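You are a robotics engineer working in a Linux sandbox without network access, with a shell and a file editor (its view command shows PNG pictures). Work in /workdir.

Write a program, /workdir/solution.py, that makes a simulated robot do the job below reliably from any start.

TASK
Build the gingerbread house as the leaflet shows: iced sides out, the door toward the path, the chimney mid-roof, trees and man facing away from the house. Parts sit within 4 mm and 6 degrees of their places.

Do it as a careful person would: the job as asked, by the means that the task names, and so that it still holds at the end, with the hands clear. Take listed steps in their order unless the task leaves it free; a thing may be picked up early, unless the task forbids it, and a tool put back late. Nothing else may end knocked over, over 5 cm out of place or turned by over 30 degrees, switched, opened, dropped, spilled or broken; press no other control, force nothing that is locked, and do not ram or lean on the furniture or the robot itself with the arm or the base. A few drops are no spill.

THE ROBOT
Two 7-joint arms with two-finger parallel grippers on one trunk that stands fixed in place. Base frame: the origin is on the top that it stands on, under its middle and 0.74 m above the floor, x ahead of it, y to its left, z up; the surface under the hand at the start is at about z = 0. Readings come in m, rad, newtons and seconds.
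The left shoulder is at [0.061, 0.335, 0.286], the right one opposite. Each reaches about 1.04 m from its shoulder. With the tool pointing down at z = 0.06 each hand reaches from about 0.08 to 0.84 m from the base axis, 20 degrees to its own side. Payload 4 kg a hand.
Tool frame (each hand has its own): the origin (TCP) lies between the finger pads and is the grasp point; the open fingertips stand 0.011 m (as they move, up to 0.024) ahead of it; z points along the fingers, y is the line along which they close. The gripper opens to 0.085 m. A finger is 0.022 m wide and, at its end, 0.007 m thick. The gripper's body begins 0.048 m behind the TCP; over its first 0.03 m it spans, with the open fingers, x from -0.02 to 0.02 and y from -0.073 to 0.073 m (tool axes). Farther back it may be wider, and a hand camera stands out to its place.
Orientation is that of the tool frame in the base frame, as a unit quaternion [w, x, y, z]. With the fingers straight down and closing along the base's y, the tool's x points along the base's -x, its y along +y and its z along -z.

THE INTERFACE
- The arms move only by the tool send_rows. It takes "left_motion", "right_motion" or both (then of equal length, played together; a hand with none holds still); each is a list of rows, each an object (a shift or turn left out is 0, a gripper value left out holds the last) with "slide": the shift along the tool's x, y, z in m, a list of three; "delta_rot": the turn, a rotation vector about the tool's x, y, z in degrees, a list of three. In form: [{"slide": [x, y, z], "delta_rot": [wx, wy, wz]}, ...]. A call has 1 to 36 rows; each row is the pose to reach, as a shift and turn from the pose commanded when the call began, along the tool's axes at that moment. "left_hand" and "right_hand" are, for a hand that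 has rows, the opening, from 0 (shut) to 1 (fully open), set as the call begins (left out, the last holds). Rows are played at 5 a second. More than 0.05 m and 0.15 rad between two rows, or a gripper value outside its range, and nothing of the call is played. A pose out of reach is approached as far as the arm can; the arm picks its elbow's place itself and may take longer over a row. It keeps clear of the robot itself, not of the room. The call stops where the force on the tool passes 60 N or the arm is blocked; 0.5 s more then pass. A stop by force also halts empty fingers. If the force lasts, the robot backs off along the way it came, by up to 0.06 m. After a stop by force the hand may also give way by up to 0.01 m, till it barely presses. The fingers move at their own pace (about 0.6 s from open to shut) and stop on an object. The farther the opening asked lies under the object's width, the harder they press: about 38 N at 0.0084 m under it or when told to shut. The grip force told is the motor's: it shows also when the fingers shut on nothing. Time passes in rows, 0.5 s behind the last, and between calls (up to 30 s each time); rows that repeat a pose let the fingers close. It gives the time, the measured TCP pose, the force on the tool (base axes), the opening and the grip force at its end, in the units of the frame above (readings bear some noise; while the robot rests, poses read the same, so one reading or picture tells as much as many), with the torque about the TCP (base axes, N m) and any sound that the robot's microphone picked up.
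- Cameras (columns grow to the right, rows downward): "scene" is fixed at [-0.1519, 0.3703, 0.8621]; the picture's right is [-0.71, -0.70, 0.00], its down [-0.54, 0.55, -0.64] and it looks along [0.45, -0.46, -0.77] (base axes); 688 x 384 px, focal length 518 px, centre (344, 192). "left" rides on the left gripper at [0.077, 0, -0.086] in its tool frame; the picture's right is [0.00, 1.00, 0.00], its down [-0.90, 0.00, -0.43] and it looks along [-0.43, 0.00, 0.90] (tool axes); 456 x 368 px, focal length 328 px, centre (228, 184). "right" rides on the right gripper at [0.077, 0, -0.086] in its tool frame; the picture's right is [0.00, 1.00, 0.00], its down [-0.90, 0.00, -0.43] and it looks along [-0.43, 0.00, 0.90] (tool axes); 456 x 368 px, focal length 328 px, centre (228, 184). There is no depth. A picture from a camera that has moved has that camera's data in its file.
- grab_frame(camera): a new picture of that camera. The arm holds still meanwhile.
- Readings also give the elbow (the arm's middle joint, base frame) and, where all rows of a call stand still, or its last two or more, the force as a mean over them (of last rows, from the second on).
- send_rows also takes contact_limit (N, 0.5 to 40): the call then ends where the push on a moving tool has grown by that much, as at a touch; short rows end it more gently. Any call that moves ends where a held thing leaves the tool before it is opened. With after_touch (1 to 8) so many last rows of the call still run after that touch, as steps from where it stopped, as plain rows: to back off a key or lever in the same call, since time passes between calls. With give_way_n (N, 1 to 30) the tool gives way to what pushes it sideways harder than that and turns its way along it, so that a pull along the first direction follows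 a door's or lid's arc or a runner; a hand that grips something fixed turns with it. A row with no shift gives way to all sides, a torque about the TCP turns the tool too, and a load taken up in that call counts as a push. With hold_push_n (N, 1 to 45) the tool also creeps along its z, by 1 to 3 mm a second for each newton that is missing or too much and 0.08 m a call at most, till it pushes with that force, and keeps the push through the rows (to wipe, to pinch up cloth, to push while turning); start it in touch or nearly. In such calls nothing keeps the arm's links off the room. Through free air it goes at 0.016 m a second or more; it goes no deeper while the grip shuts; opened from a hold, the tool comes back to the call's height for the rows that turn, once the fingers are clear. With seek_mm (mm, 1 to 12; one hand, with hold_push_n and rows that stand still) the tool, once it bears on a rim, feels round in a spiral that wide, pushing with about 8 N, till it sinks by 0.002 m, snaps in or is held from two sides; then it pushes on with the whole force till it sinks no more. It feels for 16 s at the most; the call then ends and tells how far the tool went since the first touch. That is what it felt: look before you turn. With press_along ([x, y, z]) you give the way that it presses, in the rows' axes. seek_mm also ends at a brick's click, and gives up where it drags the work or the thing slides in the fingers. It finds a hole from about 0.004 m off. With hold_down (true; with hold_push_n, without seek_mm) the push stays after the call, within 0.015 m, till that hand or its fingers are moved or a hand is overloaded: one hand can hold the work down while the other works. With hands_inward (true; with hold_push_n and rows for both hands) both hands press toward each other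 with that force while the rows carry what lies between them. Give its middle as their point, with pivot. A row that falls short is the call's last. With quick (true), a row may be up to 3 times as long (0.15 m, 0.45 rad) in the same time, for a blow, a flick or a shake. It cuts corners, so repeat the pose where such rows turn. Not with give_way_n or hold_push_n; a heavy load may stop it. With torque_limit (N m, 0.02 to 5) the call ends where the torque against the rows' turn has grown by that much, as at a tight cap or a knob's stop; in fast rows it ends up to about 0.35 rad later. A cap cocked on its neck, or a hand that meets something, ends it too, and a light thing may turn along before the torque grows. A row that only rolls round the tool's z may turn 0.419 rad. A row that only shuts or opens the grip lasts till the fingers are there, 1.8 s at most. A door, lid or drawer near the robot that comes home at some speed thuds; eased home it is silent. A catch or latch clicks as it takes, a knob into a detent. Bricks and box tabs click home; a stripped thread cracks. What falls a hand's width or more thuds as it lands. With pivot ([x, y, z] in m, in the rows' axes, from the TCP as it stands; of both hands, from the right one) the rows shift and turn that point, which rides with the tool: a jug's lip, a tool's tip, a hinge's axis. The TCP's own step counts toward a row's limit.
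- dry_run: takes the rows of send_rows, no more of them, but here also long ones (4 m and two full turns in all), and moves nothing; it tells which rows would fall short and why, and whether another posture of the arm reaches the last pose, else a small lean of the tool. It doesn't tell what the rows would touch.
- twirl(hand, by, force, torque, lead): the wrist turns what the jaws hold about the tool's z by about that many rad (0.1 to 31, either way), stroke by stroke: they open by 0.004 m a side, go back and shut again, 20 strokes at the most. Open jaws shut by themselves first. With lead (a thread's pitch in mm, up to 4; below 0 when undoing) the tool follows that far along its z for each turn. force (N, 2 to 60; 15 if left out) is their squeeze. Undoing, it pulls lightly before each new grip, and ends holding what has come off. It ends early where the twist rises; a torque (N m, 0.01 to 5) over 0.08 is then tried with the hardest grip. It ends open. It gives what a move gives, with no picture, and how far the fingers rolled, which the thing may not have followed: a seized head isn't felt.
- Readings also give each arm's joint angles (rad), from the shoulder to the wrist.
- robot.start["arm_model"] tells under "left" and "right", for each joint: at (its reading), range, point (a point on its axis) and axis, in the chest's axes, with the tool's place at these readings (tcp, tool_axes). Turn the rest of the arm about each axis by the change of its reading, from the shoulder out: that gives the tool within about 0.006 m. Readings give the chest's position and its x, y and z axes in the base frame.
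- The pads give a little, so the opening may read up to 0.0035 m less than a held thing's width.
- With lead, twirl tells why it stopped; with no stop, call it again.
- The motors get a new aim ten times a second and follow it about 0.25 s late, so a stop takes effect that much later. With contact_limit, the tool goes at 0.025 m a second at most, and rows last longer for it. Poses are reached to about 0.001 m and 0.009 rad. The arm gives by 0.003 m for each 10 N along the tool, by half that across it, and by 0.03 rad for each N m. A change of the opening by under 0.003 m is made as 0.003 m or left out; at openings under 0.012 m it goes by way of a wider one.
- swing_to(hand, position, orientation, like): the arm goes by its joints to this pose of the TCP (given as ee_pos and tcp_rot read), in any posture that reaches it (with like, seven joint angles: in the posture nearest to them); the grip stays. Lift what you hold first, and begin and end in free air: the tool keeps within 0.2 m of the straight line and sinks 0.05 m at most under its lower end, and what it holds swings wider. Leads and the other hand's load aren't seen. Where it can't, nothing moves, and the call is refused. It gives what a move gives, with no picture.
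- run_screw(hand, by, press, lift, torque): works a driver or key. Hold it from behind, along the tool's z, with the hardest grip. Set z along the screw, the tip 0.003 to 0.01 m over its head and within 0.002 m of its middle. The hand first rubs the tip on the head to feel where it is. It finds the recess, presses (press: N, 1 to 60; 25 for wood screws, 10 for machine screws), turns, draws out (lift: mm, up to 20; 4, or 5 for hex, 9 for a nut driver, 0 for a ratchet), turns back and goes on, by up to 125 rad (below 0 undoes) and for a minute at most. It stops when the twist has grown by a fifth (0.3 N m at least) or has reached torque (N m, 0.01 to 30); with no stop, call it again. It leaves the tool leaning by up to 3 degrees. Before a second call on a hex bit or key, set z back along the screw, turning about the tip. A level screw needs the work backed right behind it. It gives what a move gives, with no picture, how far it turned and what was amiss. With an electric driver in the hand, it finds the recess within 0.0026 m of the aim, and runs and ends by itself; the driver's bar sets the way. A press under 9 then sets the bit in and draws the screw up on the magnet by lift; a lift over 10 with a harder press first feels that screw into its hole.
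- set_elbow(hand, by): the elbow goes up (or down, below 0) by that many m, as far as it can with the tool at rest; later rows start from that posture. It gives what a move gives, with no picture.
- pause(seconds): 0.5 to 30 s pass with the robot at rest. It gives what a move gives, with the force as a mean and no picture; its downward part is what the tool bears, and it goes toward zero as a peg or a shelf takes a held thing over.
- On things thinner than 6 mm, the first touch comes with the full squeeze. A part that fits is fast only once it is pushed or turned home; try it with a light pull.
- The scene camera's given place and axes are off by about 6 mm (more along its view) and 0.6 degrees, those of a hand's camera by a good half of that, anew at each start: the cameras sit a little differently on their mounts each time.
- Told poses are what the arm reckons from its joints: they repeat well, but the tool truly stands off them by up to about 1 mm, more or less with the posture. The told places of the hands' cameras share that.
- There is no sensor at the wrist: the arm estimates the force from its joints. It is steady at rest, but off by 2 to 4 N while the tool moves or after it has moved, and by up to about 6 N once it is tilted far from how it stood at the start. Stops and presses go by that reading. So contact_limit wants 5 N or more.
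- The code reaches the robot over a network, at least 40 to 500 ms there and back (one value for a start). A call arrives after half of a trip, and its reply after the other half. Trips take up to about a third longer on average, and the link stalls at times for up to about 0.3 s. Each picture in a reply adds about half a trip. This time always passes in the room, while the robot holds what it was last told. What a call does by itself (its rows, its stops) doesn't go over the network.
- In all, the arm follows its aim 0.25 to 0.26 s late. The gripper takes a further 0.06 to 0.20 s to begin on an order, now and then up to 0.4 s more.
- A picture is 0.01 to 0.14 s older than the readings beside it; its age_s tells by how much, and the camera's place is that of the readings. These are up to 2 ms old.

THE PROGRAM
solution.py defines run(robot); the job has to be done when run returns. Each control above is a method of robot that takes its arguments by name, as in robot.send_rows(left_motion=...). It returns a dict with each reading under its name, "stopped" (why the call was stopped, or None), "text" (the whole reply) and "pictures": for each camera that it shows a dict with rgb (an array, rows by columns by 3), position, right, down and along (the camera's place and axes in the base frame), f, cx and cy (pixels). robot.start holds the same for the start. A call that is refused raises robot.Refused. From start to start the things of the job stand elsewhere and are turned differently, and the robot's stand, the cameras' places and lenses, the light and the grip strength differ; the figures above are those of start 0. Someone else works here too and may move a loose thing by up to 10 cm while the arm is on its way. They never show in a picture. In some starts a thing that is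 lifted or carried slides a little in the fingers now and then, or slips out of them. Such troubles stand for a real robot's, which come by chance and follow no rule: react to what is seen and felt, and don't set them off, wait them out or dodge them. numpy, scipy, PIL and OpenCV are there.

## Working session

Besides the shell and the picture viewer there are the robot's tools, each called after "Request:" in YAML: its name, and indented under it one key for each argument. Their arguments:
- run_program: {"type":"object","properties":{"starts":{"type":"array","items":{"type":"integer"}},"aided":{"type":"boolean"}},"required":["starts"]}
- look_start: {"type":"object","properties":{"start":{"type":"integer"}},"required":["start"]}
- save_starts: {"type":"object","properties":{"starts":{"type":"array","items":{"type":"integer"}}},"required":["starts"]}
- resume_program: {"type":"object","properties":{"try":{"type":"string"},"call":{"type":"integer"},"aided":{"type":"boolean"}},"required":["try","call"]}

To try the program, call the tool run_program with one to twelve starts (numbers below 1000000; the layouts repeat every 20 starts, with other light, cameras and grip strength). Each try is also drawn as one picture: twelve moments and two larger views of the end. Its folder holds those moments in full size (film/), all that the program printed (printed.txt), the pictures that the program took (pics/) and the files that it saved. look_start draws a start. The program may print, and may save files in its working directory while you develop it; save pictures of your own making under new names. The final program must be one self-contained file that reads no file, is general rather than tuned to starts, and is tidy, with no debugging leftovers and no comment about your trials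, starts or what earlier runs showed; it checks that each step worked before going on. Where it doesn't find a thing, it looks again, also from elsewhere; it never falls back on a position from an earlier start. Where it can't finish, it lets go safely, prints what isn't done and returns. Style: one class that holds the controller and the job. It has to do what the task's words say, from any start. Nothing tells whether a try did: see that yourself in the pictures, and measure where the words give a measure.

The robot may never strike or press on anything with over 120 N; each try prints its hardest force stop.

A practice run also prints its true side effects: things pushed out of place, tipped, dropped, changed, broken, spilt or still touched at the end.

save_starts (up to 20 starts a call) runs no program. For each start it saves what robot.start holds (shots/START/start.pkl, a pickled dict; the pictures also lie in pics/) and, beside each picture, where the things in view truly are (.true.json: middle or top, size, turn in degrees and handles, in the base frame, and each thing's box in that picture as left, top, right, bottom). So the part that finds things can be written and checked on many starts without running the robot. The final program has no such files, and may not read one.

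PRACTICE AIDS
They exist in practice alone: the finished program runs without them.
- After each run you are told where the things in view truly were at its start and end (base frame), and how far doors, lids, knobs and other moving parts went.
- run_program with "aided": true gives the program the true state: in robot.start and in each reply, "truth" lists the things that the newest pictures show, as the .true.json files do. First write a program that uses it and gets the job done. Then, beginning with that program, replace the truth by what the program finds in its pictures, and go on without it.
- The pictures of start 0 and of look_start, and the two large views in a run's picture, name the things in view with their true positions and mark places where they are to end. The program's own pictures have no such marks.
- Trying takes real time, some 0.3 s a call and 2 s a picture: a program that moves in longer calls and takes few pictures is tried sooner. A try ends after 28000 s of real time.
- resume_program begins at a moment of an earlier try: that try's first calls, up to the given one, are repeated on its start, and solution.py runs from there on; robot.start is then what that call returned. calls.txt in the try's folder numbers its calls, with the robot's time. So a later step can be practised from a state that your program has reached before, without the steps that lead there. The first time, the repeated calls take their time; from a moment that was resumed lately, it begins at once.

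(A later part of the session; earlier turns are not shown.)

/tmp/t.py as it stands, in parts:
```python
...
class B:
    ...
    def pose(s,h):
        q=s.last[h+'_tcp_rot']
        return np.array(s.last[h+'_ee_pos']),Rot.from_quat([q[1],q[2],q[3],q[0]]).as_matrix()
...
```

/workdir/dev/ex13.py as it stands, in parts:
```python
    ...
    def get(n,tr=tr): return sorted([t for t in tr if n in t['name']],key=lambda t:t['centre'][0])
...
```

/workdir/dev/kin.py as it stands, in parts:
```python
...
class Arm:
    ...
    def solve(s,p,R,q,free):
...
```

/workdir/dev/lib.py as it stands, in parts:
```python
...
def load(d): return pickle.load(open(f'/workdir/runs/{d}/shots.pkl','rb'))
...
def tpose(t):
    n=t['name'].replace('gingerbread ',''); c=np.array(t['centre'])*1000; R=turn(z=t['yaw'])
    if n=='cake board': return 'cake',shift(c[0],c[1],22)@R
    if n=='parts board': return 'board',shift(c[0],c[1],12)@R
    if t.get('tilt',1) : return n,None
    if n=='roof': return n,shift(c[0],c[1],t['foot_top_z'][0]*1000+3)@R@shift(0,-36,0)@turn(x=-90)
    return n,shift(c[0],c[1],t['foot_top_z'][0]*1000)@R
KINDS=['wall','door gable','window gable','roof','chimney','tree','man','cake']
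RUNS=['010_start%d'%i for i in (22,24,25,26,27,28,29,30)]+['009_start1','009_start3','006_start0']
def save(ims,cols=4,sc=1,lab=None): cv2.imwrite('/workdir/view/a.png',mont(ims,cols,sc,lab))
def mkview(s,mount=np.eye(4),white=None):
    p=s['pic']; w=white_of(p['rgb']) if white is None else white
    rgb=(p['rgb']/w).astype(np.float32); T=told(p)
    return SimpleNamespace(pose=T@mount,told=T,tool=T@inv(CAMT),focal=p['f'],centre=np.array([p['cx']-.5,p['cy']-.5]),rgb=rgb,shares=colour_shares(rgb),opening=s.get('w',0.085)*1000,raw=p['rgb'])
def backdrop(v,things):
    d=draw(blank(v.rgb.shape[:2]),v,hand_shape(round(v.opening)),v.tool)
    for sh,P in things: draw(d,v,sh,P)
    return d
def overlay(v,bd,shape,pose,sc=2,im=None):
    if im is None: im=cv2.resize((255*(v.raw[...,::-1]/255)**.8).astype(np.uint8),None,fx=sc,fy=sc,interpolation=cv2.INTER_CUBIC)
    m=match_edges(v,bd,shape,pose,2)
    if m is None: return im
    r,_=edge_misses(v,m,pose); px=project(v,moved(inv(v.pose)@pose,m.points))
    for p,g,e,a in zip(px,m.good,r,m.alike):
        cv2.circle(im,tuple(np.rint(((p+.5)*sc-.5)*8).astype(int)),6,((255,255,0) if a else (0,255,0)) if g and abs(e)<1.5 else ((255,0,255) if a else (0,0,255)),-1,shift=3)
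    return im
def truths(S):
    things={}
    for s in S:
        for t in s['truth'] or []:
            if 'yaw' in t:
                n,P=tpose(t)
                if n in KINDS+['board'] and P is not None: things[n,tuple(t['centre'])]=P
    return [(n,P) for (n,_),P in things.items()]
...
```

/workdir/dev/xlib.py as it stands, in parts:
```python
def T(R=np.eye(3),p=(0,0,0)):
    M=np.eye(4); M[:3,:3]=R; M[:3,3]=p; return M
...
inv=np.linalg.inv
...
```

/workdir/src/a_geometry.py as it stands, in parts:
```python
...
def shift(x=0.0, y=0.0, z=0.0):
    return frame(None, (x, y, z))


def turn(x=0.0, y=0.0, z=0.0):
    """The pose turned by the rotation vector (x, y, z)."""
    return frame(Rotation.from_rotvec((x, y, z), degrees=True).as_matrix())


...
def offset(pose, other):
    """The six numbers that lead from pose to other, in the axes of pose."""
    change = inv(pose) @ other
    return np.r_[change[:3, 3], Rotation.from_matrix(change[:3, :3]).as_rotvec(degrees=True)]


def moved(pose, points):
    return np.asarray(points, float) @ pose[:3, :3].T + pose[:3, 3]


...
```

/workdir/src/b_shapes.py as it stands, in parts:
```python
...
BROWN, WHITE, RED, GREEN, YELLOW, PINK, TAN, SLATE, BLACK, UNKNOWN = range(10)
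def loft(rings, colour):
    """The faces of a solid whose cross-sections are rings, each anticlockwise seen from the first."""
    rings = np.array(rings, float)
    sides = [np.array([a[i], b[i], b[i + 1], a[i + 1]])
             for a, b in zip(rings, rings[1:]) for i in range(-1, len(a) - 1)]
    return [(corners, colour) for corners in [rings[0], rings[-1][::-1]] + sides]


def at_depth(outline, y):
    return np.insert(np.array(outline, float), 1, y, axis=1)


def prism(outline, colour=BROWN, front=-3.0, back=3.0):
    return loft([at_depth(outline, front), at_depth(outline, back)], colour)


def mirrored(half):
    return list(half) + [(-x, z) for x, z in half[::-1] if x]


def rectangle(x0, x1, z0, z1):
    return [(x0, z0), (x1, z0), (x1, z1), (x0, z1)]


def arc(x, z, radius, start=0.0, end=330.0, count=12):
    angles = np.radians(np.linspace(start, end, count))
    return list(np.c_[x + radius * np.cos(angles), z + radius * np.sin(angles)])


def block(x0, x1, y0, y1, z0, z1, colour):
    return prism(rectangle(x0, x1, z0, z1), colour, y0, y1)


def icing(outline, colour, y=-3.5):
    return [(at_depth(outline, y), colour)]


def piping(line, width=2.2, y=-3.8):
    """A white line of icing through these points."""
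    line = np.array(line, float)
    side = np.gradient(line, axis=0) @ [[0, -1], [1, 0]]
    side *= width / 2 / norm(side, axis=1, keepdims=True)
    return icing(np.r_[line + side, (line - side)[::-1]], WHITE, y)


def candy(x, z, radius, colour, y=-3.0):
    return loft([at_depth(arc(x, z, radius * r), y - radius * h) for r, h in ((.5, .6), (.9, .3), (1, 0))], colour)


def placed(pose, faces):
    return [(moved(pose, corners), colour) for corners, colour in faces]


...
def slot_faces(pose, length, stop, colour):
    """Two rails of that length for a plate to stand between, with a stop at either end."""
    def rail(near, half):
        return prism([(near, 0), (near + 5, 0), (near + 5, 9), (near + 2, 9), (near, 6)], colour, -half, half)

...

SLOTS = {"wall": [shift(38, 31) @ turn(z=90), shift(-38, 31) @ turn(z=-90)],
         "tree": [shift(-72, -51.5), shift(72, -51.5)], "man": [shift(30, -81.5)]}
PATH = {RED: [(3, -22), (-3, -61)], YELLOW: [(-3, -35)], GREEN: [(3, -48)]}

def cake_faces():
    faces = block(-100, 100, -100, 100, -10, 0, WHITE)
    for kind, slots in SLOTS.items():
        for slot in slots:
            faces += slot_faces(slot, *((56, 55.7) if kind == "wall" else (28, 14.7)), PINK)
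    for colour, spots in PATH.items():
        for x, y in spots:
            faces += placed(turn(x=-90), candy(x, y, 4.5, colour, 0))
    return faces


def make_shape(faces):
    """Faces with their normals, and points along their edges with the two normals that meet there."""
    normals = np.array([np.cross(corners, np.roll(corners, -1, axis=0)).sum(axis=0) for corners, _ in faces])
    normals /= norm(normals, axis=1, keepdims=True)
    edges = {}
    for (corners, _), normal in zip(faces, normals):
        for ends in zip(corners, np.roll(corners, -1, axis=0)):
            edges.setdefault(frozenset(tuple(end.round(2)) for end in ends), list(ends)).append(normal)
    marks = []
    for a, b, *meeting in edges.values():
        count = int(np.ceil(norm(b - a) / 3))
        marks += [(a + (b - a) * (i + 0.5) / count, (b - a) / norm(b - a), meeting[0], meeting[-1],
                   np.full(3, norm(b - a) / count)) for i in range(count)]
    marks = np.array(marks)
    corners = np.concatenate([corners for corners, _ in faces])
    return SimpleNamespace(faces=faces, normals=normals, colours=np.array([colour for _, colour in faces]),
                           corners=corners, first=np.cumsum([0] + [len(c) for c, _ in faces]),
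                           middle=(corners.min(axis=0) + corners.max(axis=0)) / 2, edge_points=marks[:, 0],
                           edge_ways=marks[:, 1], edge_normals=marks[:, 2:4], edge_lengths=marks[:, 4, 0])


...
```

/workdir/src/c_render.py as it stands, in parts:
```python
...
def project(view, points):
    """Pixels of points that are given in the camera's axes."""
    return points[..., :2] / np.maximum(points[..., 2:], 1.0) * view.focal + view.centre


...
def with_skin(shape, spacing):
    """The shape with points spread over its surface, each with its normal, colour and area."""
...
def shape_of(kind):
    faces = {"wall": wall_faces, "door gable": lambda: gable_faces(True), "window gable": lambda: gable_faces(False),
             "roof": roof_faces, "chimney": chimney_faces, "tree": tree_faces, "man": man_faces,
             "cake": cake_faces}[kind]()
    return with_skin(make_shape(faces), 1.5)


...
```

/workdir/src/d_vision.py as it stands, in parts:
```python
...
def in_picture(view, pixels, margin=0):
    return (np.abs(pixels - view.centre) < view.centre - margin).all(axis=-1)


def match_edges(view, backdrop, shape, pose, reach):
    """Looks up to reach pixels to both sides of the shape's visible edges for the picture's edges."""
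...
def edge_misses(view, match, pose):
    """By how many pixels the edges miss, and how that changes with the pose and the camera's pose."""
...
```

View /workdir/view/a.png

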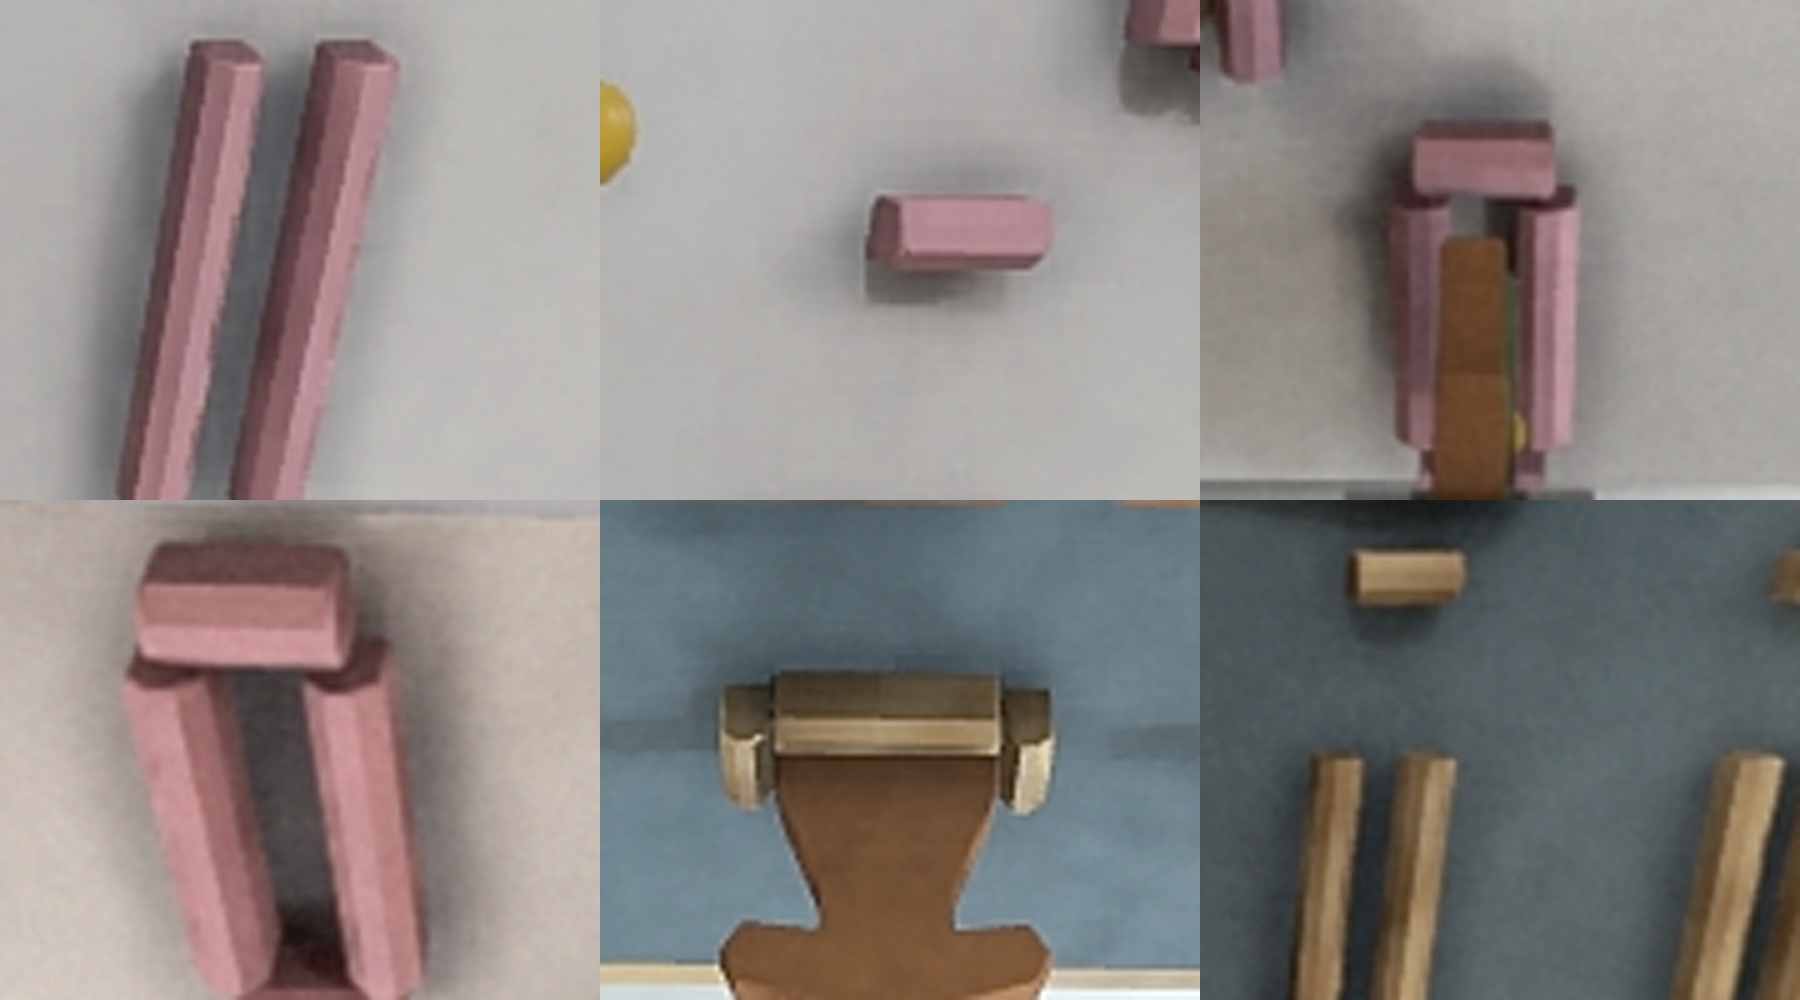

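```bash
cd /workdir; cat > dev/ba.py <<'E'
from dev.lib import *
def refine(build,par,obs,sig,iters=4,prior=2.0,reach=3,fixed=()):
    """obs: list of [view,backdrop,pose]; each pose free with sig"""
    keys=[k for k in par if k not in fixed]; x0=np.array([par[k] for k in keys],float); x=x0+1e-3
    mk=lambda x: make_shape(build({**par,**dict(zip(keys,x))}))
    for it in range(iters):
        sh=mk(x); D=[]
        for i in range(len(x)):
            for e in (0.02,-0.02,0.004,-0.004):
                y=x.copy(); y[i]+=e; s2=mk(y)
                if s2.edge_points.shape==sh.edge_points.shape and np.abs(s2.edge_points-sh.edge_points).max()<0.2: break
            else: print('bad',keys[i]); s2=sh
            D.append((s2.edge_points-sh.edge_points)/e)
        D=np.array(D); tree=cKDTree(sh.edge_points); H=np.eye(len(x))/prior**2; g=-(x-x0)/prior**2; sup=[]; rs=[]
        for o in obs:
            v,b,P=o; f=fit([v],[b],sh,P,sig,(reach+1,reach)); m=match_edges(v,b,sh,f.pose,reach)
            if m is None: continue
            sup.append(f.support); r,J=edge_misses(v,m,f.pose); idx=tree.query(m.points)[1]
            Js=np.einsum('nj,knj->nk',J[:,:3],D[:,idx]); w=m.good*m.weight*np.where(m.alike,.4,1)/(1+(r/1.5)**2)**2/2.25; Jp=J[:,:6]
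            A=(Jp.T*w)@Jp+np.diag(np.array(sig,float)**-2); Bm=(Jp.T*w)@Js; gp=(Jp.T*w)@r-offset(P,f.pose)/np.array(sig)**2
            H+=(Js.T*w)@Js-Bm.T@np.linalg.solve(A,Bm); g+=(Js.T*w)@r-Bm.T@np.linalg.solve(A,gp); rs.append(r[m.good&~m.alike])
        x=x+np.linalg.solve(H,g); print(it,np.mean(sup).round(3),np.median(np.abs(np.concatenate(rs))).round(3))
    sd=np.sqrt(np.diag(inv(H))); print({k:(round(float(a),2),round(float(b),2)) for k,a,b in zip(keys,x,sd)})
    return {**par,**dict(zip(keys,x))}
def calibrated(r):
    S=load(r); C=dict(truths(S[:10]))['cake']; M={}; W={}; CK={}
    for cam in('left','right'):
        ss=S[2:5] if cam=='left' else S[7:10]; V=[mkview(s) for s in ss]
        f=fit(V,[backdrop(v,[]) for v in V],shape_of('cake'),C,(5,5,.3,.05,.05,3),(12,8,5,3,2),(4,4,4,.5,.5,.5)); M[cam]=f.mount; CK[cam]=f.pose
    return S,M,CK
E
cat > dev/t7.py <<'E'
from dev.ba import *
def build(p):
    def rail(near,half,h=0): return prism([(near,0),(near+p['w'],0),(near+p['w'],p['h1']),(near+p['w']/2,p['h2']),(near,p['h1'])],PINK,-half,half)
    def slot(P,L,st):
        half=placed(turn(z=90),rail(p['gap'],L))+rail(st,p['sl']); return placed(P,half+placed(turn(z=180),half))
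    f=block(-p['B'],p['B'],-p['B'],p['B'],p['bz0'],p['bz1'],WHITE)
    for sg in(1,-1): f+=slot(shift(sg*p['wx'],p['wy'])@turn(z=90),p['wl'],p['ws'])
    f+=slot(shift(p['t1x'],p['t1y']),p['tl'],p['ts'])+slot(shift(p['t2x'],p['t2y']),p['tl'],p['ts'])+slot(shift(p['mx'],p['my']),p['tl'],p['ts'])
    for i,c in enumerate((RED,YELLOW,GREEN,RED)): f+=placed(turn(x=-90),candy(p['cx']*(-1)**i,p['cy']-i*p['cd'],p['cr'],c,p['cz']))
    return f
par=dict(w=5.3,h1=6.3,h2=9,gap=3.75,sl=7,B=100,bz0=-10,bz1=0,wx=38,wy=31,wl=28,ws=55.7,t1x=-72,t1y=-51.5,t2x=72,t2y=-51.5,mx=30,my=-81.5,tl=14,ts=15,cx=3,cy=-22,cd=13,cr=4.5,cz=0)
obs=[]
for r in RUNS:
    S,M,CK=calibrated(r)
    for i in (2,3,4,7,8,9):
        s=S[i]; v=mkview(s,M[s['cam']]); obs.append([v,backdrop(v,[]),CK[s['cam']]])
refine(build,par,obs,(1,1,.5,.2,.2,.3),5)
E
python3 -m dev.t7
```

```text
0 0.816 0.652
1 0.916 0.276
2 0.927 0.212
3 0.931 0.199
4 0.93 0.185
{'w': (5.84, 0.02), 'h1': (6.13, 0.07), 'h2': (8.53, 0.12), 'gap': (3.78, 0.01), 'sl': (6.99, 0.02), 'B': (100.48, 0.04), 'bz0': (-9.32, 1.96), 'bz1': (-1.9, 0.08), 'wx': (38.41, 0.02), 'wy': (30.36, 0.03), 'wl': (28.21, 0.04), 'ws': (56.46, 0.03), 't1x': (-72.77, 0.05), 't1y': (-52.51, 0.04), 't2x': (72.84, 0.05), 't2y': (-52.55, 0.04), 'mx': (30.33, 0.04), 'my': (-82.95, 0.04), 'tl': (14.08, 0.04), 'ts': (15.05, 0.03), 'cx': (3.04, 0.03), 'cy': (-24.22, 0.06), 'cd': (13.13, 0.03), 'cr': (4.8, 0.02), 'cz': (0.36, 0.13)}
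```

```bash
cd /workdir; python3 - <<'E'
s=open('src/b_shapes.py').read()
s=s.replace("prism([(near, 0), (near + 5, 0), (near + 5, 9), (near + 2, 9), (near, 6)], colour, -half, half)","prism([(near, 0), (near + 5.8, 0), (near + 5.8, 6), (near + 2.9, 8.8), (near, 6)], colour, -half, half)")
s=s.replace("shift(38, 31)","shift(38, 30)").replace("shift(-38, 31)","shift(-38, 30)").replace("-51.5)","-52)").replace("-81.5)","-82)")
s=s.replace("{RED: [(3, -22), (-3, -61)], YELLOW: [(-3, -35)], GREEN: [(3, -48)]}","{RED: [(3, -24), (-3, -63)], YELLOW: [(-3, -37)], GREEN: [(3, -50)]}")
s=s.replace("(56, 55.7)","(56, 55.8)").replace("(28, 14.7)","(28, 14.9)").replace("candy(x, y, 4.5,","candy(x, y, 4.8,")
s=s.replace("faces = block(-100, 100, -100, 100, -10, 0, WHITE)","""edge = ((98, 0), (100, 2), (100, 8), (98, 10))
    faces = placed(turn(x=-90), loft([at_depth(rectangle(-h, h, -h, h), y) for h, y in edge], WHITE))""")
open('src/b_shapes.py','w').write(s)
s=open('dev/t7.py').read()
s=s.replace("f=block(-p['B'],p['B'],-p['B'],p['B'],p['bz0'],p['bz1'],WHITE)","f=placed(turn(x=-90), loft([at_depth(rectangle(-h, h, -h, h), y) for h, y in ((p['B']-p['c'],0),(p['B'],p['c']),(p['B'],10-p['c']),(p['B']-p['c'],10))], WHITE))")
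s=s[:s.index('par=dict')]+"par=dict(w=5.8,h1=6,h2=8.8,gap=3.75,sl=7,B=100,c=2,wx=38,wy=30,wl=28,ws=55.8,t1x=-72,t1y=-52,t2x=72,t2y=-52,mx=30,my=-82,tl=14,ts=14.9,cx=3,cy=-24,cd=13,cr=4.8,cz=0)\n"+s[s.index('obs=[]'):]
open('dev/t7.py','w').write(s)
E
python3 -m dev.t7; python3 -m dev.t5 | cut -c1-110
```

```text
0 0.917 0.231
1 0.924 0.181
2 0.925 0.179
3 0.926 0.18
4 0.927 0.181
{'w': (5.82, 0.02), 'h1': (6.05, 0.08), 'h2': (8.59, 0.12), 'gap': (3.75, 0.01), 'sl': (6.94, 0.02), 'B': (99.85, 0.04), 'c': (1.96, 0.08), 'wx': (38.17, 0.02), 'wy': (30.14, 0.03), 'wl': (28.02, 0.04), 'ws': (56.11, 0.03), 't1x': (-72.28, 0.05), 't1y': (-52.19, 0.04), 't2x': (72.38, 0.05), 't2y': (-52.23, 0.04), 'mx': (30.14, 0.04), 'my': (-82.43, 0.04), 'tl': (13.97, 0.04), 'ts': (14.94, 0.03), 'cx': (3.02, 0.03), 'cy': (-24.09, 0.06), 'cd': (13.04, 0.03), 'cr': (4.77, 0.02), 'cz': (0.44, 0.13)}
010_start22 left [-0.73 -0.45  0.01  0.01 -0.01 -0.67] [-1.8  -0.15  1.52  0.08 -0.26  0.14] 0.94 0.3 white 16
010_start22 right [-0.69 -0.61  0.    0.01 -0.   -0.7 ] [-3.13  0.65  0.91 -0.19 -0.44  0.07] 0.95 0.2 white 1
010_start24 left [ 0.17  0.44 -0.    0.01  0.01 -0.23] [ 4.3   0.19 -0.18  0.16 -0.04 -0.12] 0.9 0.2 white 147
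010_start24 right [-0.07 -0.   -0.02  0.    0.02 -0.06] [ 1.3   1.2  -3.05 -0.05  0.34 -0.33] 0.95 0.2 white 1
010_start25 left [ 0.72  1.36  0.03 -0.    0.01  0.06] [ 0.92  0.31  5.5   0.24  0.17 -0.09] 0.92 0.2 white 16
010_start25 right [-0.25  0.26  0.05 -0.01  0.   -0.13] [-2.65 -5.77  6.99 -0.09 -0.07 -0.4 ] 0.94 0.2 white 1
010_start26 left [ 0.44  1.32  0.04  0.01 -0.   -0.51] [-0.07  2.75  7.44  0.12  0.24 -0.09] 0.91 0.2 white 16
010_start26 right [-0.73  0.16 -0.01  0.01  0.02  0.39] [ 0.09  0.8  -2.14  0.05  0.31 -0.44] 0.96 0.2 white 1
010_start27 left [ 1.55 -1.82  0.01  0.02 -0.01 -0.98] [ 2.8   0.92  1.59  0.02 -0.42  0.33] 0.91 0.2 white 14
010_start27 right [ 1.19 -0.63 -0.    0.01 -0.02 -0.08] [ 4.98  1.2  -0.32 -0.21 -0.3  -0.17] 0.88 0.2 white 1
010_start28 left [ 1.2  -0.15 -0.02  0.    0.02  0.09] [ 0.07  1.76 -3.18  0.16  0.08 -0.06] 0.9 0.2 white 147
010_start28 right [ 0.82  0.5  -0.02  0.01 -0.   -0.39] [-0.03  1.68 -2.5   0.37 -0.15  0.03] 0.96 0.2 white 1
010_start29 left [-0.56  1.51  0.01  0.01  0.01 -0.09] [ 0.06 -1.1   1.33  0.05  0.03 -0.24] 0.91 0.2 white 14
010_start29 right [-0.72 -0.01  0.02  0.01  0.   -0.43] [-0.88 -0.75  3.31  0.19 -0.22  0.12] 0.95 0.2 white 1
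010_start30 left [ 0.27 -0.91 -0.03 -0.   -0.   -0.41] [ 4.9  -1.15 -5.63  0.1  -0.28  0.15] 0.9 0.2 white 177
010_start30 right [ 1.07 -0.57 -0.02  0.01  0.   -0.36] [ 3.   -2.5  -3.44  0.13  0.21  0.2 ] 0.95 0.2 white 1
009_start1 left [ 0.98  0.6  -0.01  0.01  0.01 -0.45] [ 0.17 -1.68 -1.49  0.01  0.1   0.06] 0.9 0.2 white 162.
009_start1 right [ 0.28  0.55  0.04  0.01  0.01 -0.37] [ 1.98  1.83  8.96 -0.05 -0.09 -0.04] 0.93 0.2 white 15
009_start3 left [ 0.02  0.71  0.05 -0.    0.01 -0.13] [-0.83 -0.81  8.09  0.05  0.1  -0.03] 0.89 0.2 white 137
009_start3 right [-0.6   0.2  -0.   -0.    0.01  0.12] [-3.79 -1.18 -0.24 -0.27  0.26 -0.6 ] 0.94 0.2 white 13
006_start0 left [-0.46  1.48 -0.02 -0.    0.01 -0.63] [ 2.78  1.29 -3.73 -0.16 -0.21 -0.08] 0.9 0.2 white 163.
006_start0 right [-1.38  1.42  0.01  0.    0.01 -0.64] [ 0.97 -3.11  2.03  0.24 -0.2   0.1 ] 0.97 0.2 white 16
```

```bash
cd /workdir; cat > dev/t8.py <<'E'
from dev.ba import *
def build(p):
    f=block(-p['X'],p['X'],-p['Y'],p['Y'],-12,0,TAN)+block(-p['X']+p['r'],p['X']-p['r'],-p['Y']+p['r'],p['Y']-p['r'],-1,0.1,SLATE)[3:4]
    f=block(-p['X'],p['X'],-p['Y'],p['Y'],-12,0,TAN)+placed(turn(x=-90),icing(rectangle(-p['X']+p['r'],p['X']-p['r'],-p['Y']+p['r'],p['Y']-p['r']),SLATE,-0.2))
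    for x,y,L,s in (('w1','wy','wl','ws'),('w2','wy','wl','ws'),('g1','gy','gl','gs'),('g2','gy','gl','gs'),('tx','t1','tl','ts'),('tx','t2','tl','ts'),('tx','t3','tl','ts')):
        f+=slot_faces(shift(p[x],p[y])@turn(z=-90),p[L],p[s],TAN)
    return f
par=dict(X=150,Y=330,r=8,w1=-94,w2=-34,wy=190,wl=56,ws=55.8,g1=31,g2=101,gy=195,gl=56,gs=50.8,tx=-80,t1=-145,t2=-212,t3=-280,tl=28,ts=14.9)
obs=[]
for r in RUNS:
    S,M,CK=calibrated(r); T=truths(S[:10]); Bd=dict(T)['board']@turn(z=90)
    for ii in (range(5),range(5,10)):
        V=[mkview(S[i],M[S[i]['cam']]) for i in ii]; B=[backdrop(v,[(shape_of(n),P) for n,P in T if n!='board']) for v in V]
        f=fit(V,B,make_shape(build(par)),Bd,(3,3,.3,.05,.05,1)); print(r,offset(Bd,f.pose),f.support.round(2))
        obs+=[[v,b,f.pose] for v,b in zip(V,B)]
par=refine(build,par,obs,(.7,.7,.3,.1,.1,.1),4)
sh=make_shape(build(par)); save([overlay(v,b,sh,P) for v,b,P in (obs[41],obs[45])],2)
E
python3 -m dev.t8
```

```text
010_start22 [ 0.48  0.37 -0.36 -0.03 -0.03  0.24] 0.92
010_start22 [ 0.82  0.65 -0.3   0.02  0.01  0.23] 0.94
010_start24 [ 0.26 -0.09 -0.56 -0.04 -0.04 -0.16] 0.9
010_start24 [-0.19  0.17 -0.65  0.08 -0.01 -0.16] 0.96
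010_start25 [ 1.37  0.56 -0.29 -0.06 -0.    0.  ] 0.91
010_start25 [ 0.05  0.94 -0.49  0.07 -0.   -0.2 ] 0.96
010_start26 [ 1.2  -0.03 -0.55 -0.05 -0.04 -0.43] 0.91
010_start26 [-0.44  1.08 -0.51  0.03 -0.01  0.05] 0.85
010_start27 [ 0.47 -1.73 -0.62 -0.04 -0.    0.01] 0.81
010_start27 [ 1.05 -1.56 -0.47  0.03 -0.01  0.35] 0.94
010_start28 [-0.02 -1.46 -0.6  -0.03 -0.02  0.14] 0.9
010_start28 [ 0.72 -1.28 -0.16  0.01 -0.01 -0.18] 0.9
010_start29 [ 1.95 -0.42 -0.3  -0.05 -0.01 -0.26] 0.86
010_start29 [-0.21 -0.21 -0.48  0.02 -0.01 -0.45] 0.95
010_start30 [-1.21 -0.19 -0.41 -0.05 -0.03 -0.27] 0.91
010_start30 [-0.71 -1.27 -0.13  0.    0.01 -0.33] 0.94
009_start1 [ 0.67 -1.31 -0.26 -0.04 -0.02 -0.38] 0.91
009_start1 [ 0.57 -0.95 -0.36  0.02 -0.01 -0.39] 0.95
009_start3 [ 1.01  0.43 -0.5  -0.04  0.01 -0.22] 0.89
009_start3 [ 0.04  0.23 -0.64  0.05 -0.02 -0.13] 0.94
006_start0 [ 1.15  0.44 -0.55 -0.02 -0.02 -0.45] 0.9
006_start0 [ 1.58  1.32 -0.13  0.02  0.01 -0.49] 0.94
0 0.921 0.354
1 0.928 0.19
2 0.933 0.183
3 0.934 0.181
{'X': (149.58, 0.02), 'Y': (329.84, 0.09), 'r': (7.3, 0.02), 'w1': (-95.29, 0.06), 'w2': (-34.88, 0.06), 'wy': (191.02, 0.12), 'wl': (57.55, 0.57), 'ws': (56.25, 0.11), 'g1': (30.44, 0.06), 'g2': (101.05, 0.08), 'gy': (195.86, 0.11), 'gl': (56.26, 0.3), 'gs': (51.08, 0.11), 'tx': (-80.33, 0.04), 't1': (-145.9, 0.08), 't2': (-213.1, 0.11), 't3': (-281.3, 0.17), 'tl': (27.86, 0.18), 'ts': (14.94, 0.06)}
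```

View /workdir/view/a.png

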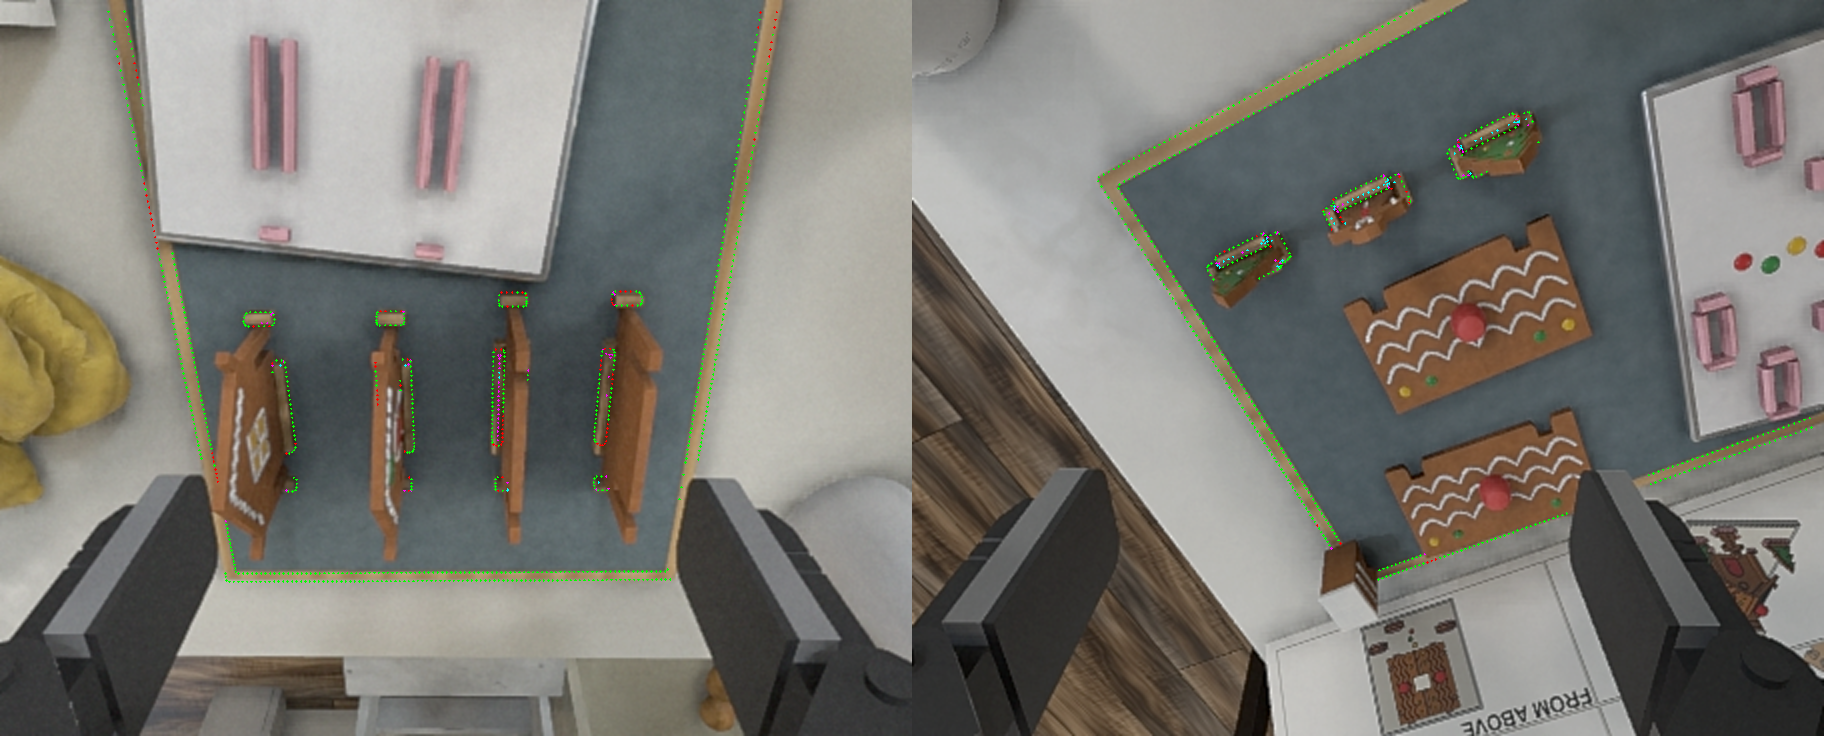

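```bash
cd /workdir; python3 - <<'E'
s=open('src/b_shapes.py').read()
s=s.replace("((98, 0), (100, 2), (100, 8), (98, 10))","((97.5, 0), (99.5, 2), (99.5, 8), (97.5, 10))").replace("(near + 2.9, 8.8)","(near + 2.9, 8.6)")
s=s.replace('''def make_shape(faces):''','''RACKS = [(-95, 190, 56, 55.8), (-35, 190, 56, 55.8), (30, 195, 56, 50.8), (100, 195, 56, 50.8),
         (-80, -145, 28, 14.9), (-80, -212, 28, 14.9), (-80, -280, 28, 14.9)]


def board_faces():
    faces = block(-149, 149, -329, 329, -12, 0, TAN)
    faces += placed(turn(x=-90), icing(rectangle(-142, 142, -322, 322), SLATE, -0.2))
    for x, y, length, stop in RACKS:
        faces += slot_faces(shift(x, y) @ turn(z=90), length, stop, TAN)
    return faces


def make_shape(faces):''')
open('src/b_shapes.py','w').write(s)
s=open('src/c_render.py').read()
s=s.replace('''"cake": cake_faces}[kind]()
    return with_skin(make_shape(faces), 1.5)''','''"cake": cake_faces, "board": board_faces}[kind]()
    return with_skin(make_shape(faces), {"cake": 2.5, "board": 3.5}.get(kind, 1.5))''')
open('src/c_render.py','w').write(s)
s=open('dev/lib.py').read()
s=s.replace("return 'board',shift(c[0],c[1],12)@R","return 'board',shift(c[0],c[1],12)@R@turn(z=90)")
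open('dev/lib.py','w').write(s)
E
cat > dev/t9.py <<'E'
from dev.ba import *
def roof(p):
    faces = prism(mirrored([(p['n0']-p['fl'], 0), (p['n0'], p['fd']), (p['n0'], p['nd']), (p['n1'], p['nd']), (p['n1'], p['fd']), (p['n1']+p['fl'], 0), (p['W'], 0), (p['W'], p['H'])]))
    faces += loft([at_depth(arc(0, p['gz'], p['r%d'%i]), p['y%d'%i]) for i in range(4)], RED)
    for side in (-1, 1):
        faces += candy(p['c1'] * side, p['cz'], p['cr'], GREEN) + candy(p['c2'] * side, p['cz'], p['cr'], YELLOW)
    along = np.linspace(0, 1, 7)
    for z, x in product(p['sz']+p['sd']*np.arange(3), np.arange(-3,3)*p['sx']):
        faces += piping(np.c_[x + p['sx'] * along, z - p['sa'] * np.sin(np.pi * along)],p['sw'],p['sy'])
    return faces
PR=dict(n0=35.5,n1=44.5,fl=1.5,fd=3,nd=10.5,W=58,H=72,gz=34,r0=6,y0=-19,r1=8.6,y1=-16,r2=9.2,y2=-11,r3=9.2,y3=-3,c1=32,c2=48,cz=60,cr=3.6,sz=20,sd=13.5,sx=17.3,sa=6,sw=2.2,sy=-3.8)
OB={k:[] for k in KINDS}
for r in RUNS[1:]:
    S,M,CK=calibrated(r); T=truths(S[:10])
    for i,s in enumerate(S):
        if i<10 or s['tag'].startswith('hover'):
            TT=truths([s]); v=mkview(s,M[s['cam']])
            if r.startswith('006') and i>=10: v.opening=40
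            for j,(n,P) in enumerate(TT):
                if n in('cake','board') or P[2,3]>16: continue
                c=moved(inv(v.pose)@P,shape_of(n).middle)
                if c[2]>330 or not in_picture(v,project(v,c),20): continue
                b=backdrop(v,[(shape_of(m),Q) for k,(m,Q) in enumerate(TT) if k!=j])
                OB[n].append([v,b,P])
print({k:len(o) for k,o in OB.items()}); pickle.dump(OB,open('/tmp/ob.pkl','wb'))
obs=OB['roof']; sh=make_shape(roof(PR))
for o in obs: o[2]=fit([o[0]],[o[1]],sh,o[2],(2,.4,2,.2,1,.2)).pose
PR=refine(roof,PR,obs,(1,.4,1,.2,.5,.2),6,fixed=('y3',),reach=4); sh=make_shape(roof(PR))
near=sorted(obs,key=lambda o:norm(o[0].pose[:3,3]-o[2][:3,3]))
save([overlay(v,b,sh,fit([v],[b],sh,P,(1,.4,1,.2,.5,.2)).pose) for v,b,P in (near[0],near[24])],2)
E
python3 -m dev.t9
```

```text
bash:  3115 Killed                     python3 -m dev.t9
```

View /workdir/view/a.png

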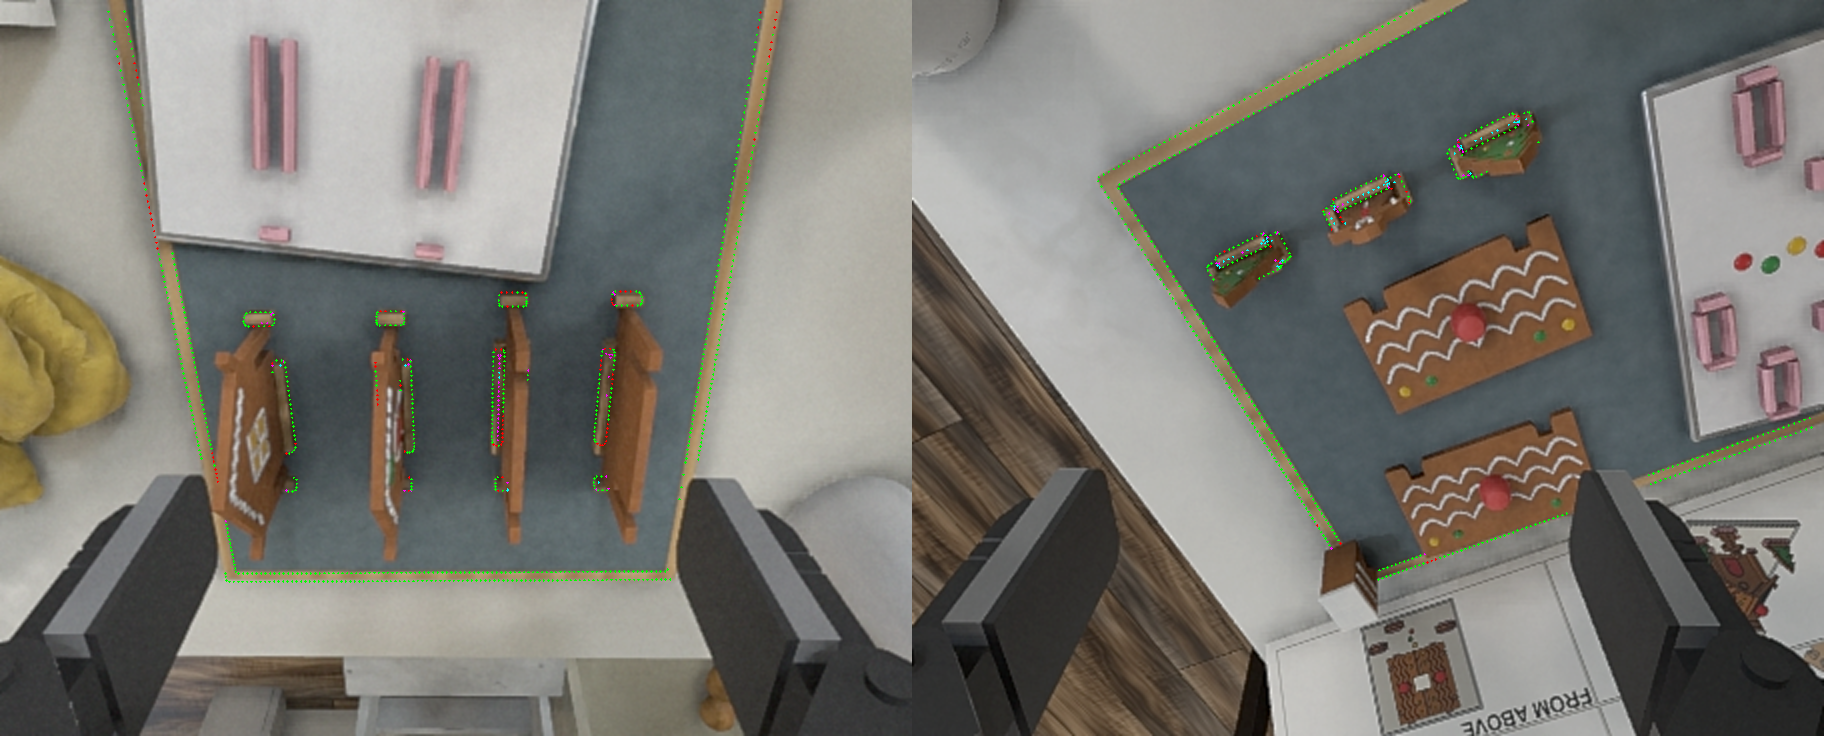

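```bash
cd /workdir; free -m; cat /sys/fs/cgroup/memory.max 2>/dev/null; rm -f /tmp/ob.pkl
cat >> dev/ba.py <<'E'
def observations(kinds,maxd=330,runs=RUNS[1:],limit=80):
    OB=[]
    for r in runs:
        S,M,CK=calibrated(r); got=0
        for i,s in list(enumerate(S))[::-1]:
            if (i<10 or s['tag'].startswith('hover')) and got<limit/len(runs):
                TT=truths([s]); v=None
                for j,(n,P) in enumerate(TT):
                    if n not in kinds or P[2,3]>16: continue
                    v=v or mkview(s,M[s['cam']])
                    if r.startswith('006') and i>=10: v.opening=40
                    c=moved(inv(v.pose)@P,shape_of(n).middle)
                    if c[2]>maxd or not in_picture(v,project(v,c),20): continue
                    b=backdrop(v,[(shape_of(m),Q) for k,(m,Q) in enumerate(TT) if k!=j])
                    OB.append([v,b,P]); got+=1
    return OB
E
python3 - <<'E'
s=open('dev/t9.py').read()
s=s[:s.index('OB={k')]+"obs=observations(['roof'])\nsh=make_shape(roof(PR))\n"+s[s.index('for o in obs'):]
open('dev/t9.py','w').write(s)
E
python3 -m dev.t9
```

```text
               total        used        free      shared  buff/cache   available
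Mem:            3984         274        3800          13          69        3710
Swap:              0           0           0
bad n1
0 0.65 1.02
1 0.885 0.442
2 0.933 0.246
3 0.944 0.22
4 0.948 0.216
5 0.948 0.216
{'n0': (34.87, 0.08), 'n1': (44.64, 0.07), 'fl': (1.52, 0.14), 'fd': (3.77, 0.39), 'nd': (10.41, 0.07), 'W': (57.45, 0.04), 'H': (71.34, 0.05), 'gz': (33.73, 0.05), 'r0': (7.22, 0.07), 'y0': (-16.41, 0.16), 'r1': (8.11, 0.59), 'y1': (-15.17, 1.05), 'r2': (9.37, 0.12), 'y2': (-12.55, 0.44), 'r3': (9.78, 0.05), 'c1': (31.97, 0.06), 'c2': (47.99, 0.07), 'cz': (59.65, 0.06), 'cr': (3.3, 0.03), 'sz': (22.75, 0.05), 'sd': (14.04, 0.02), 'sx': (18.03, 0.01), 'sa': (8.33, 0.04), 'sw': (1.9, 0.02), 'sy': (-3.47, 0.05)}
```

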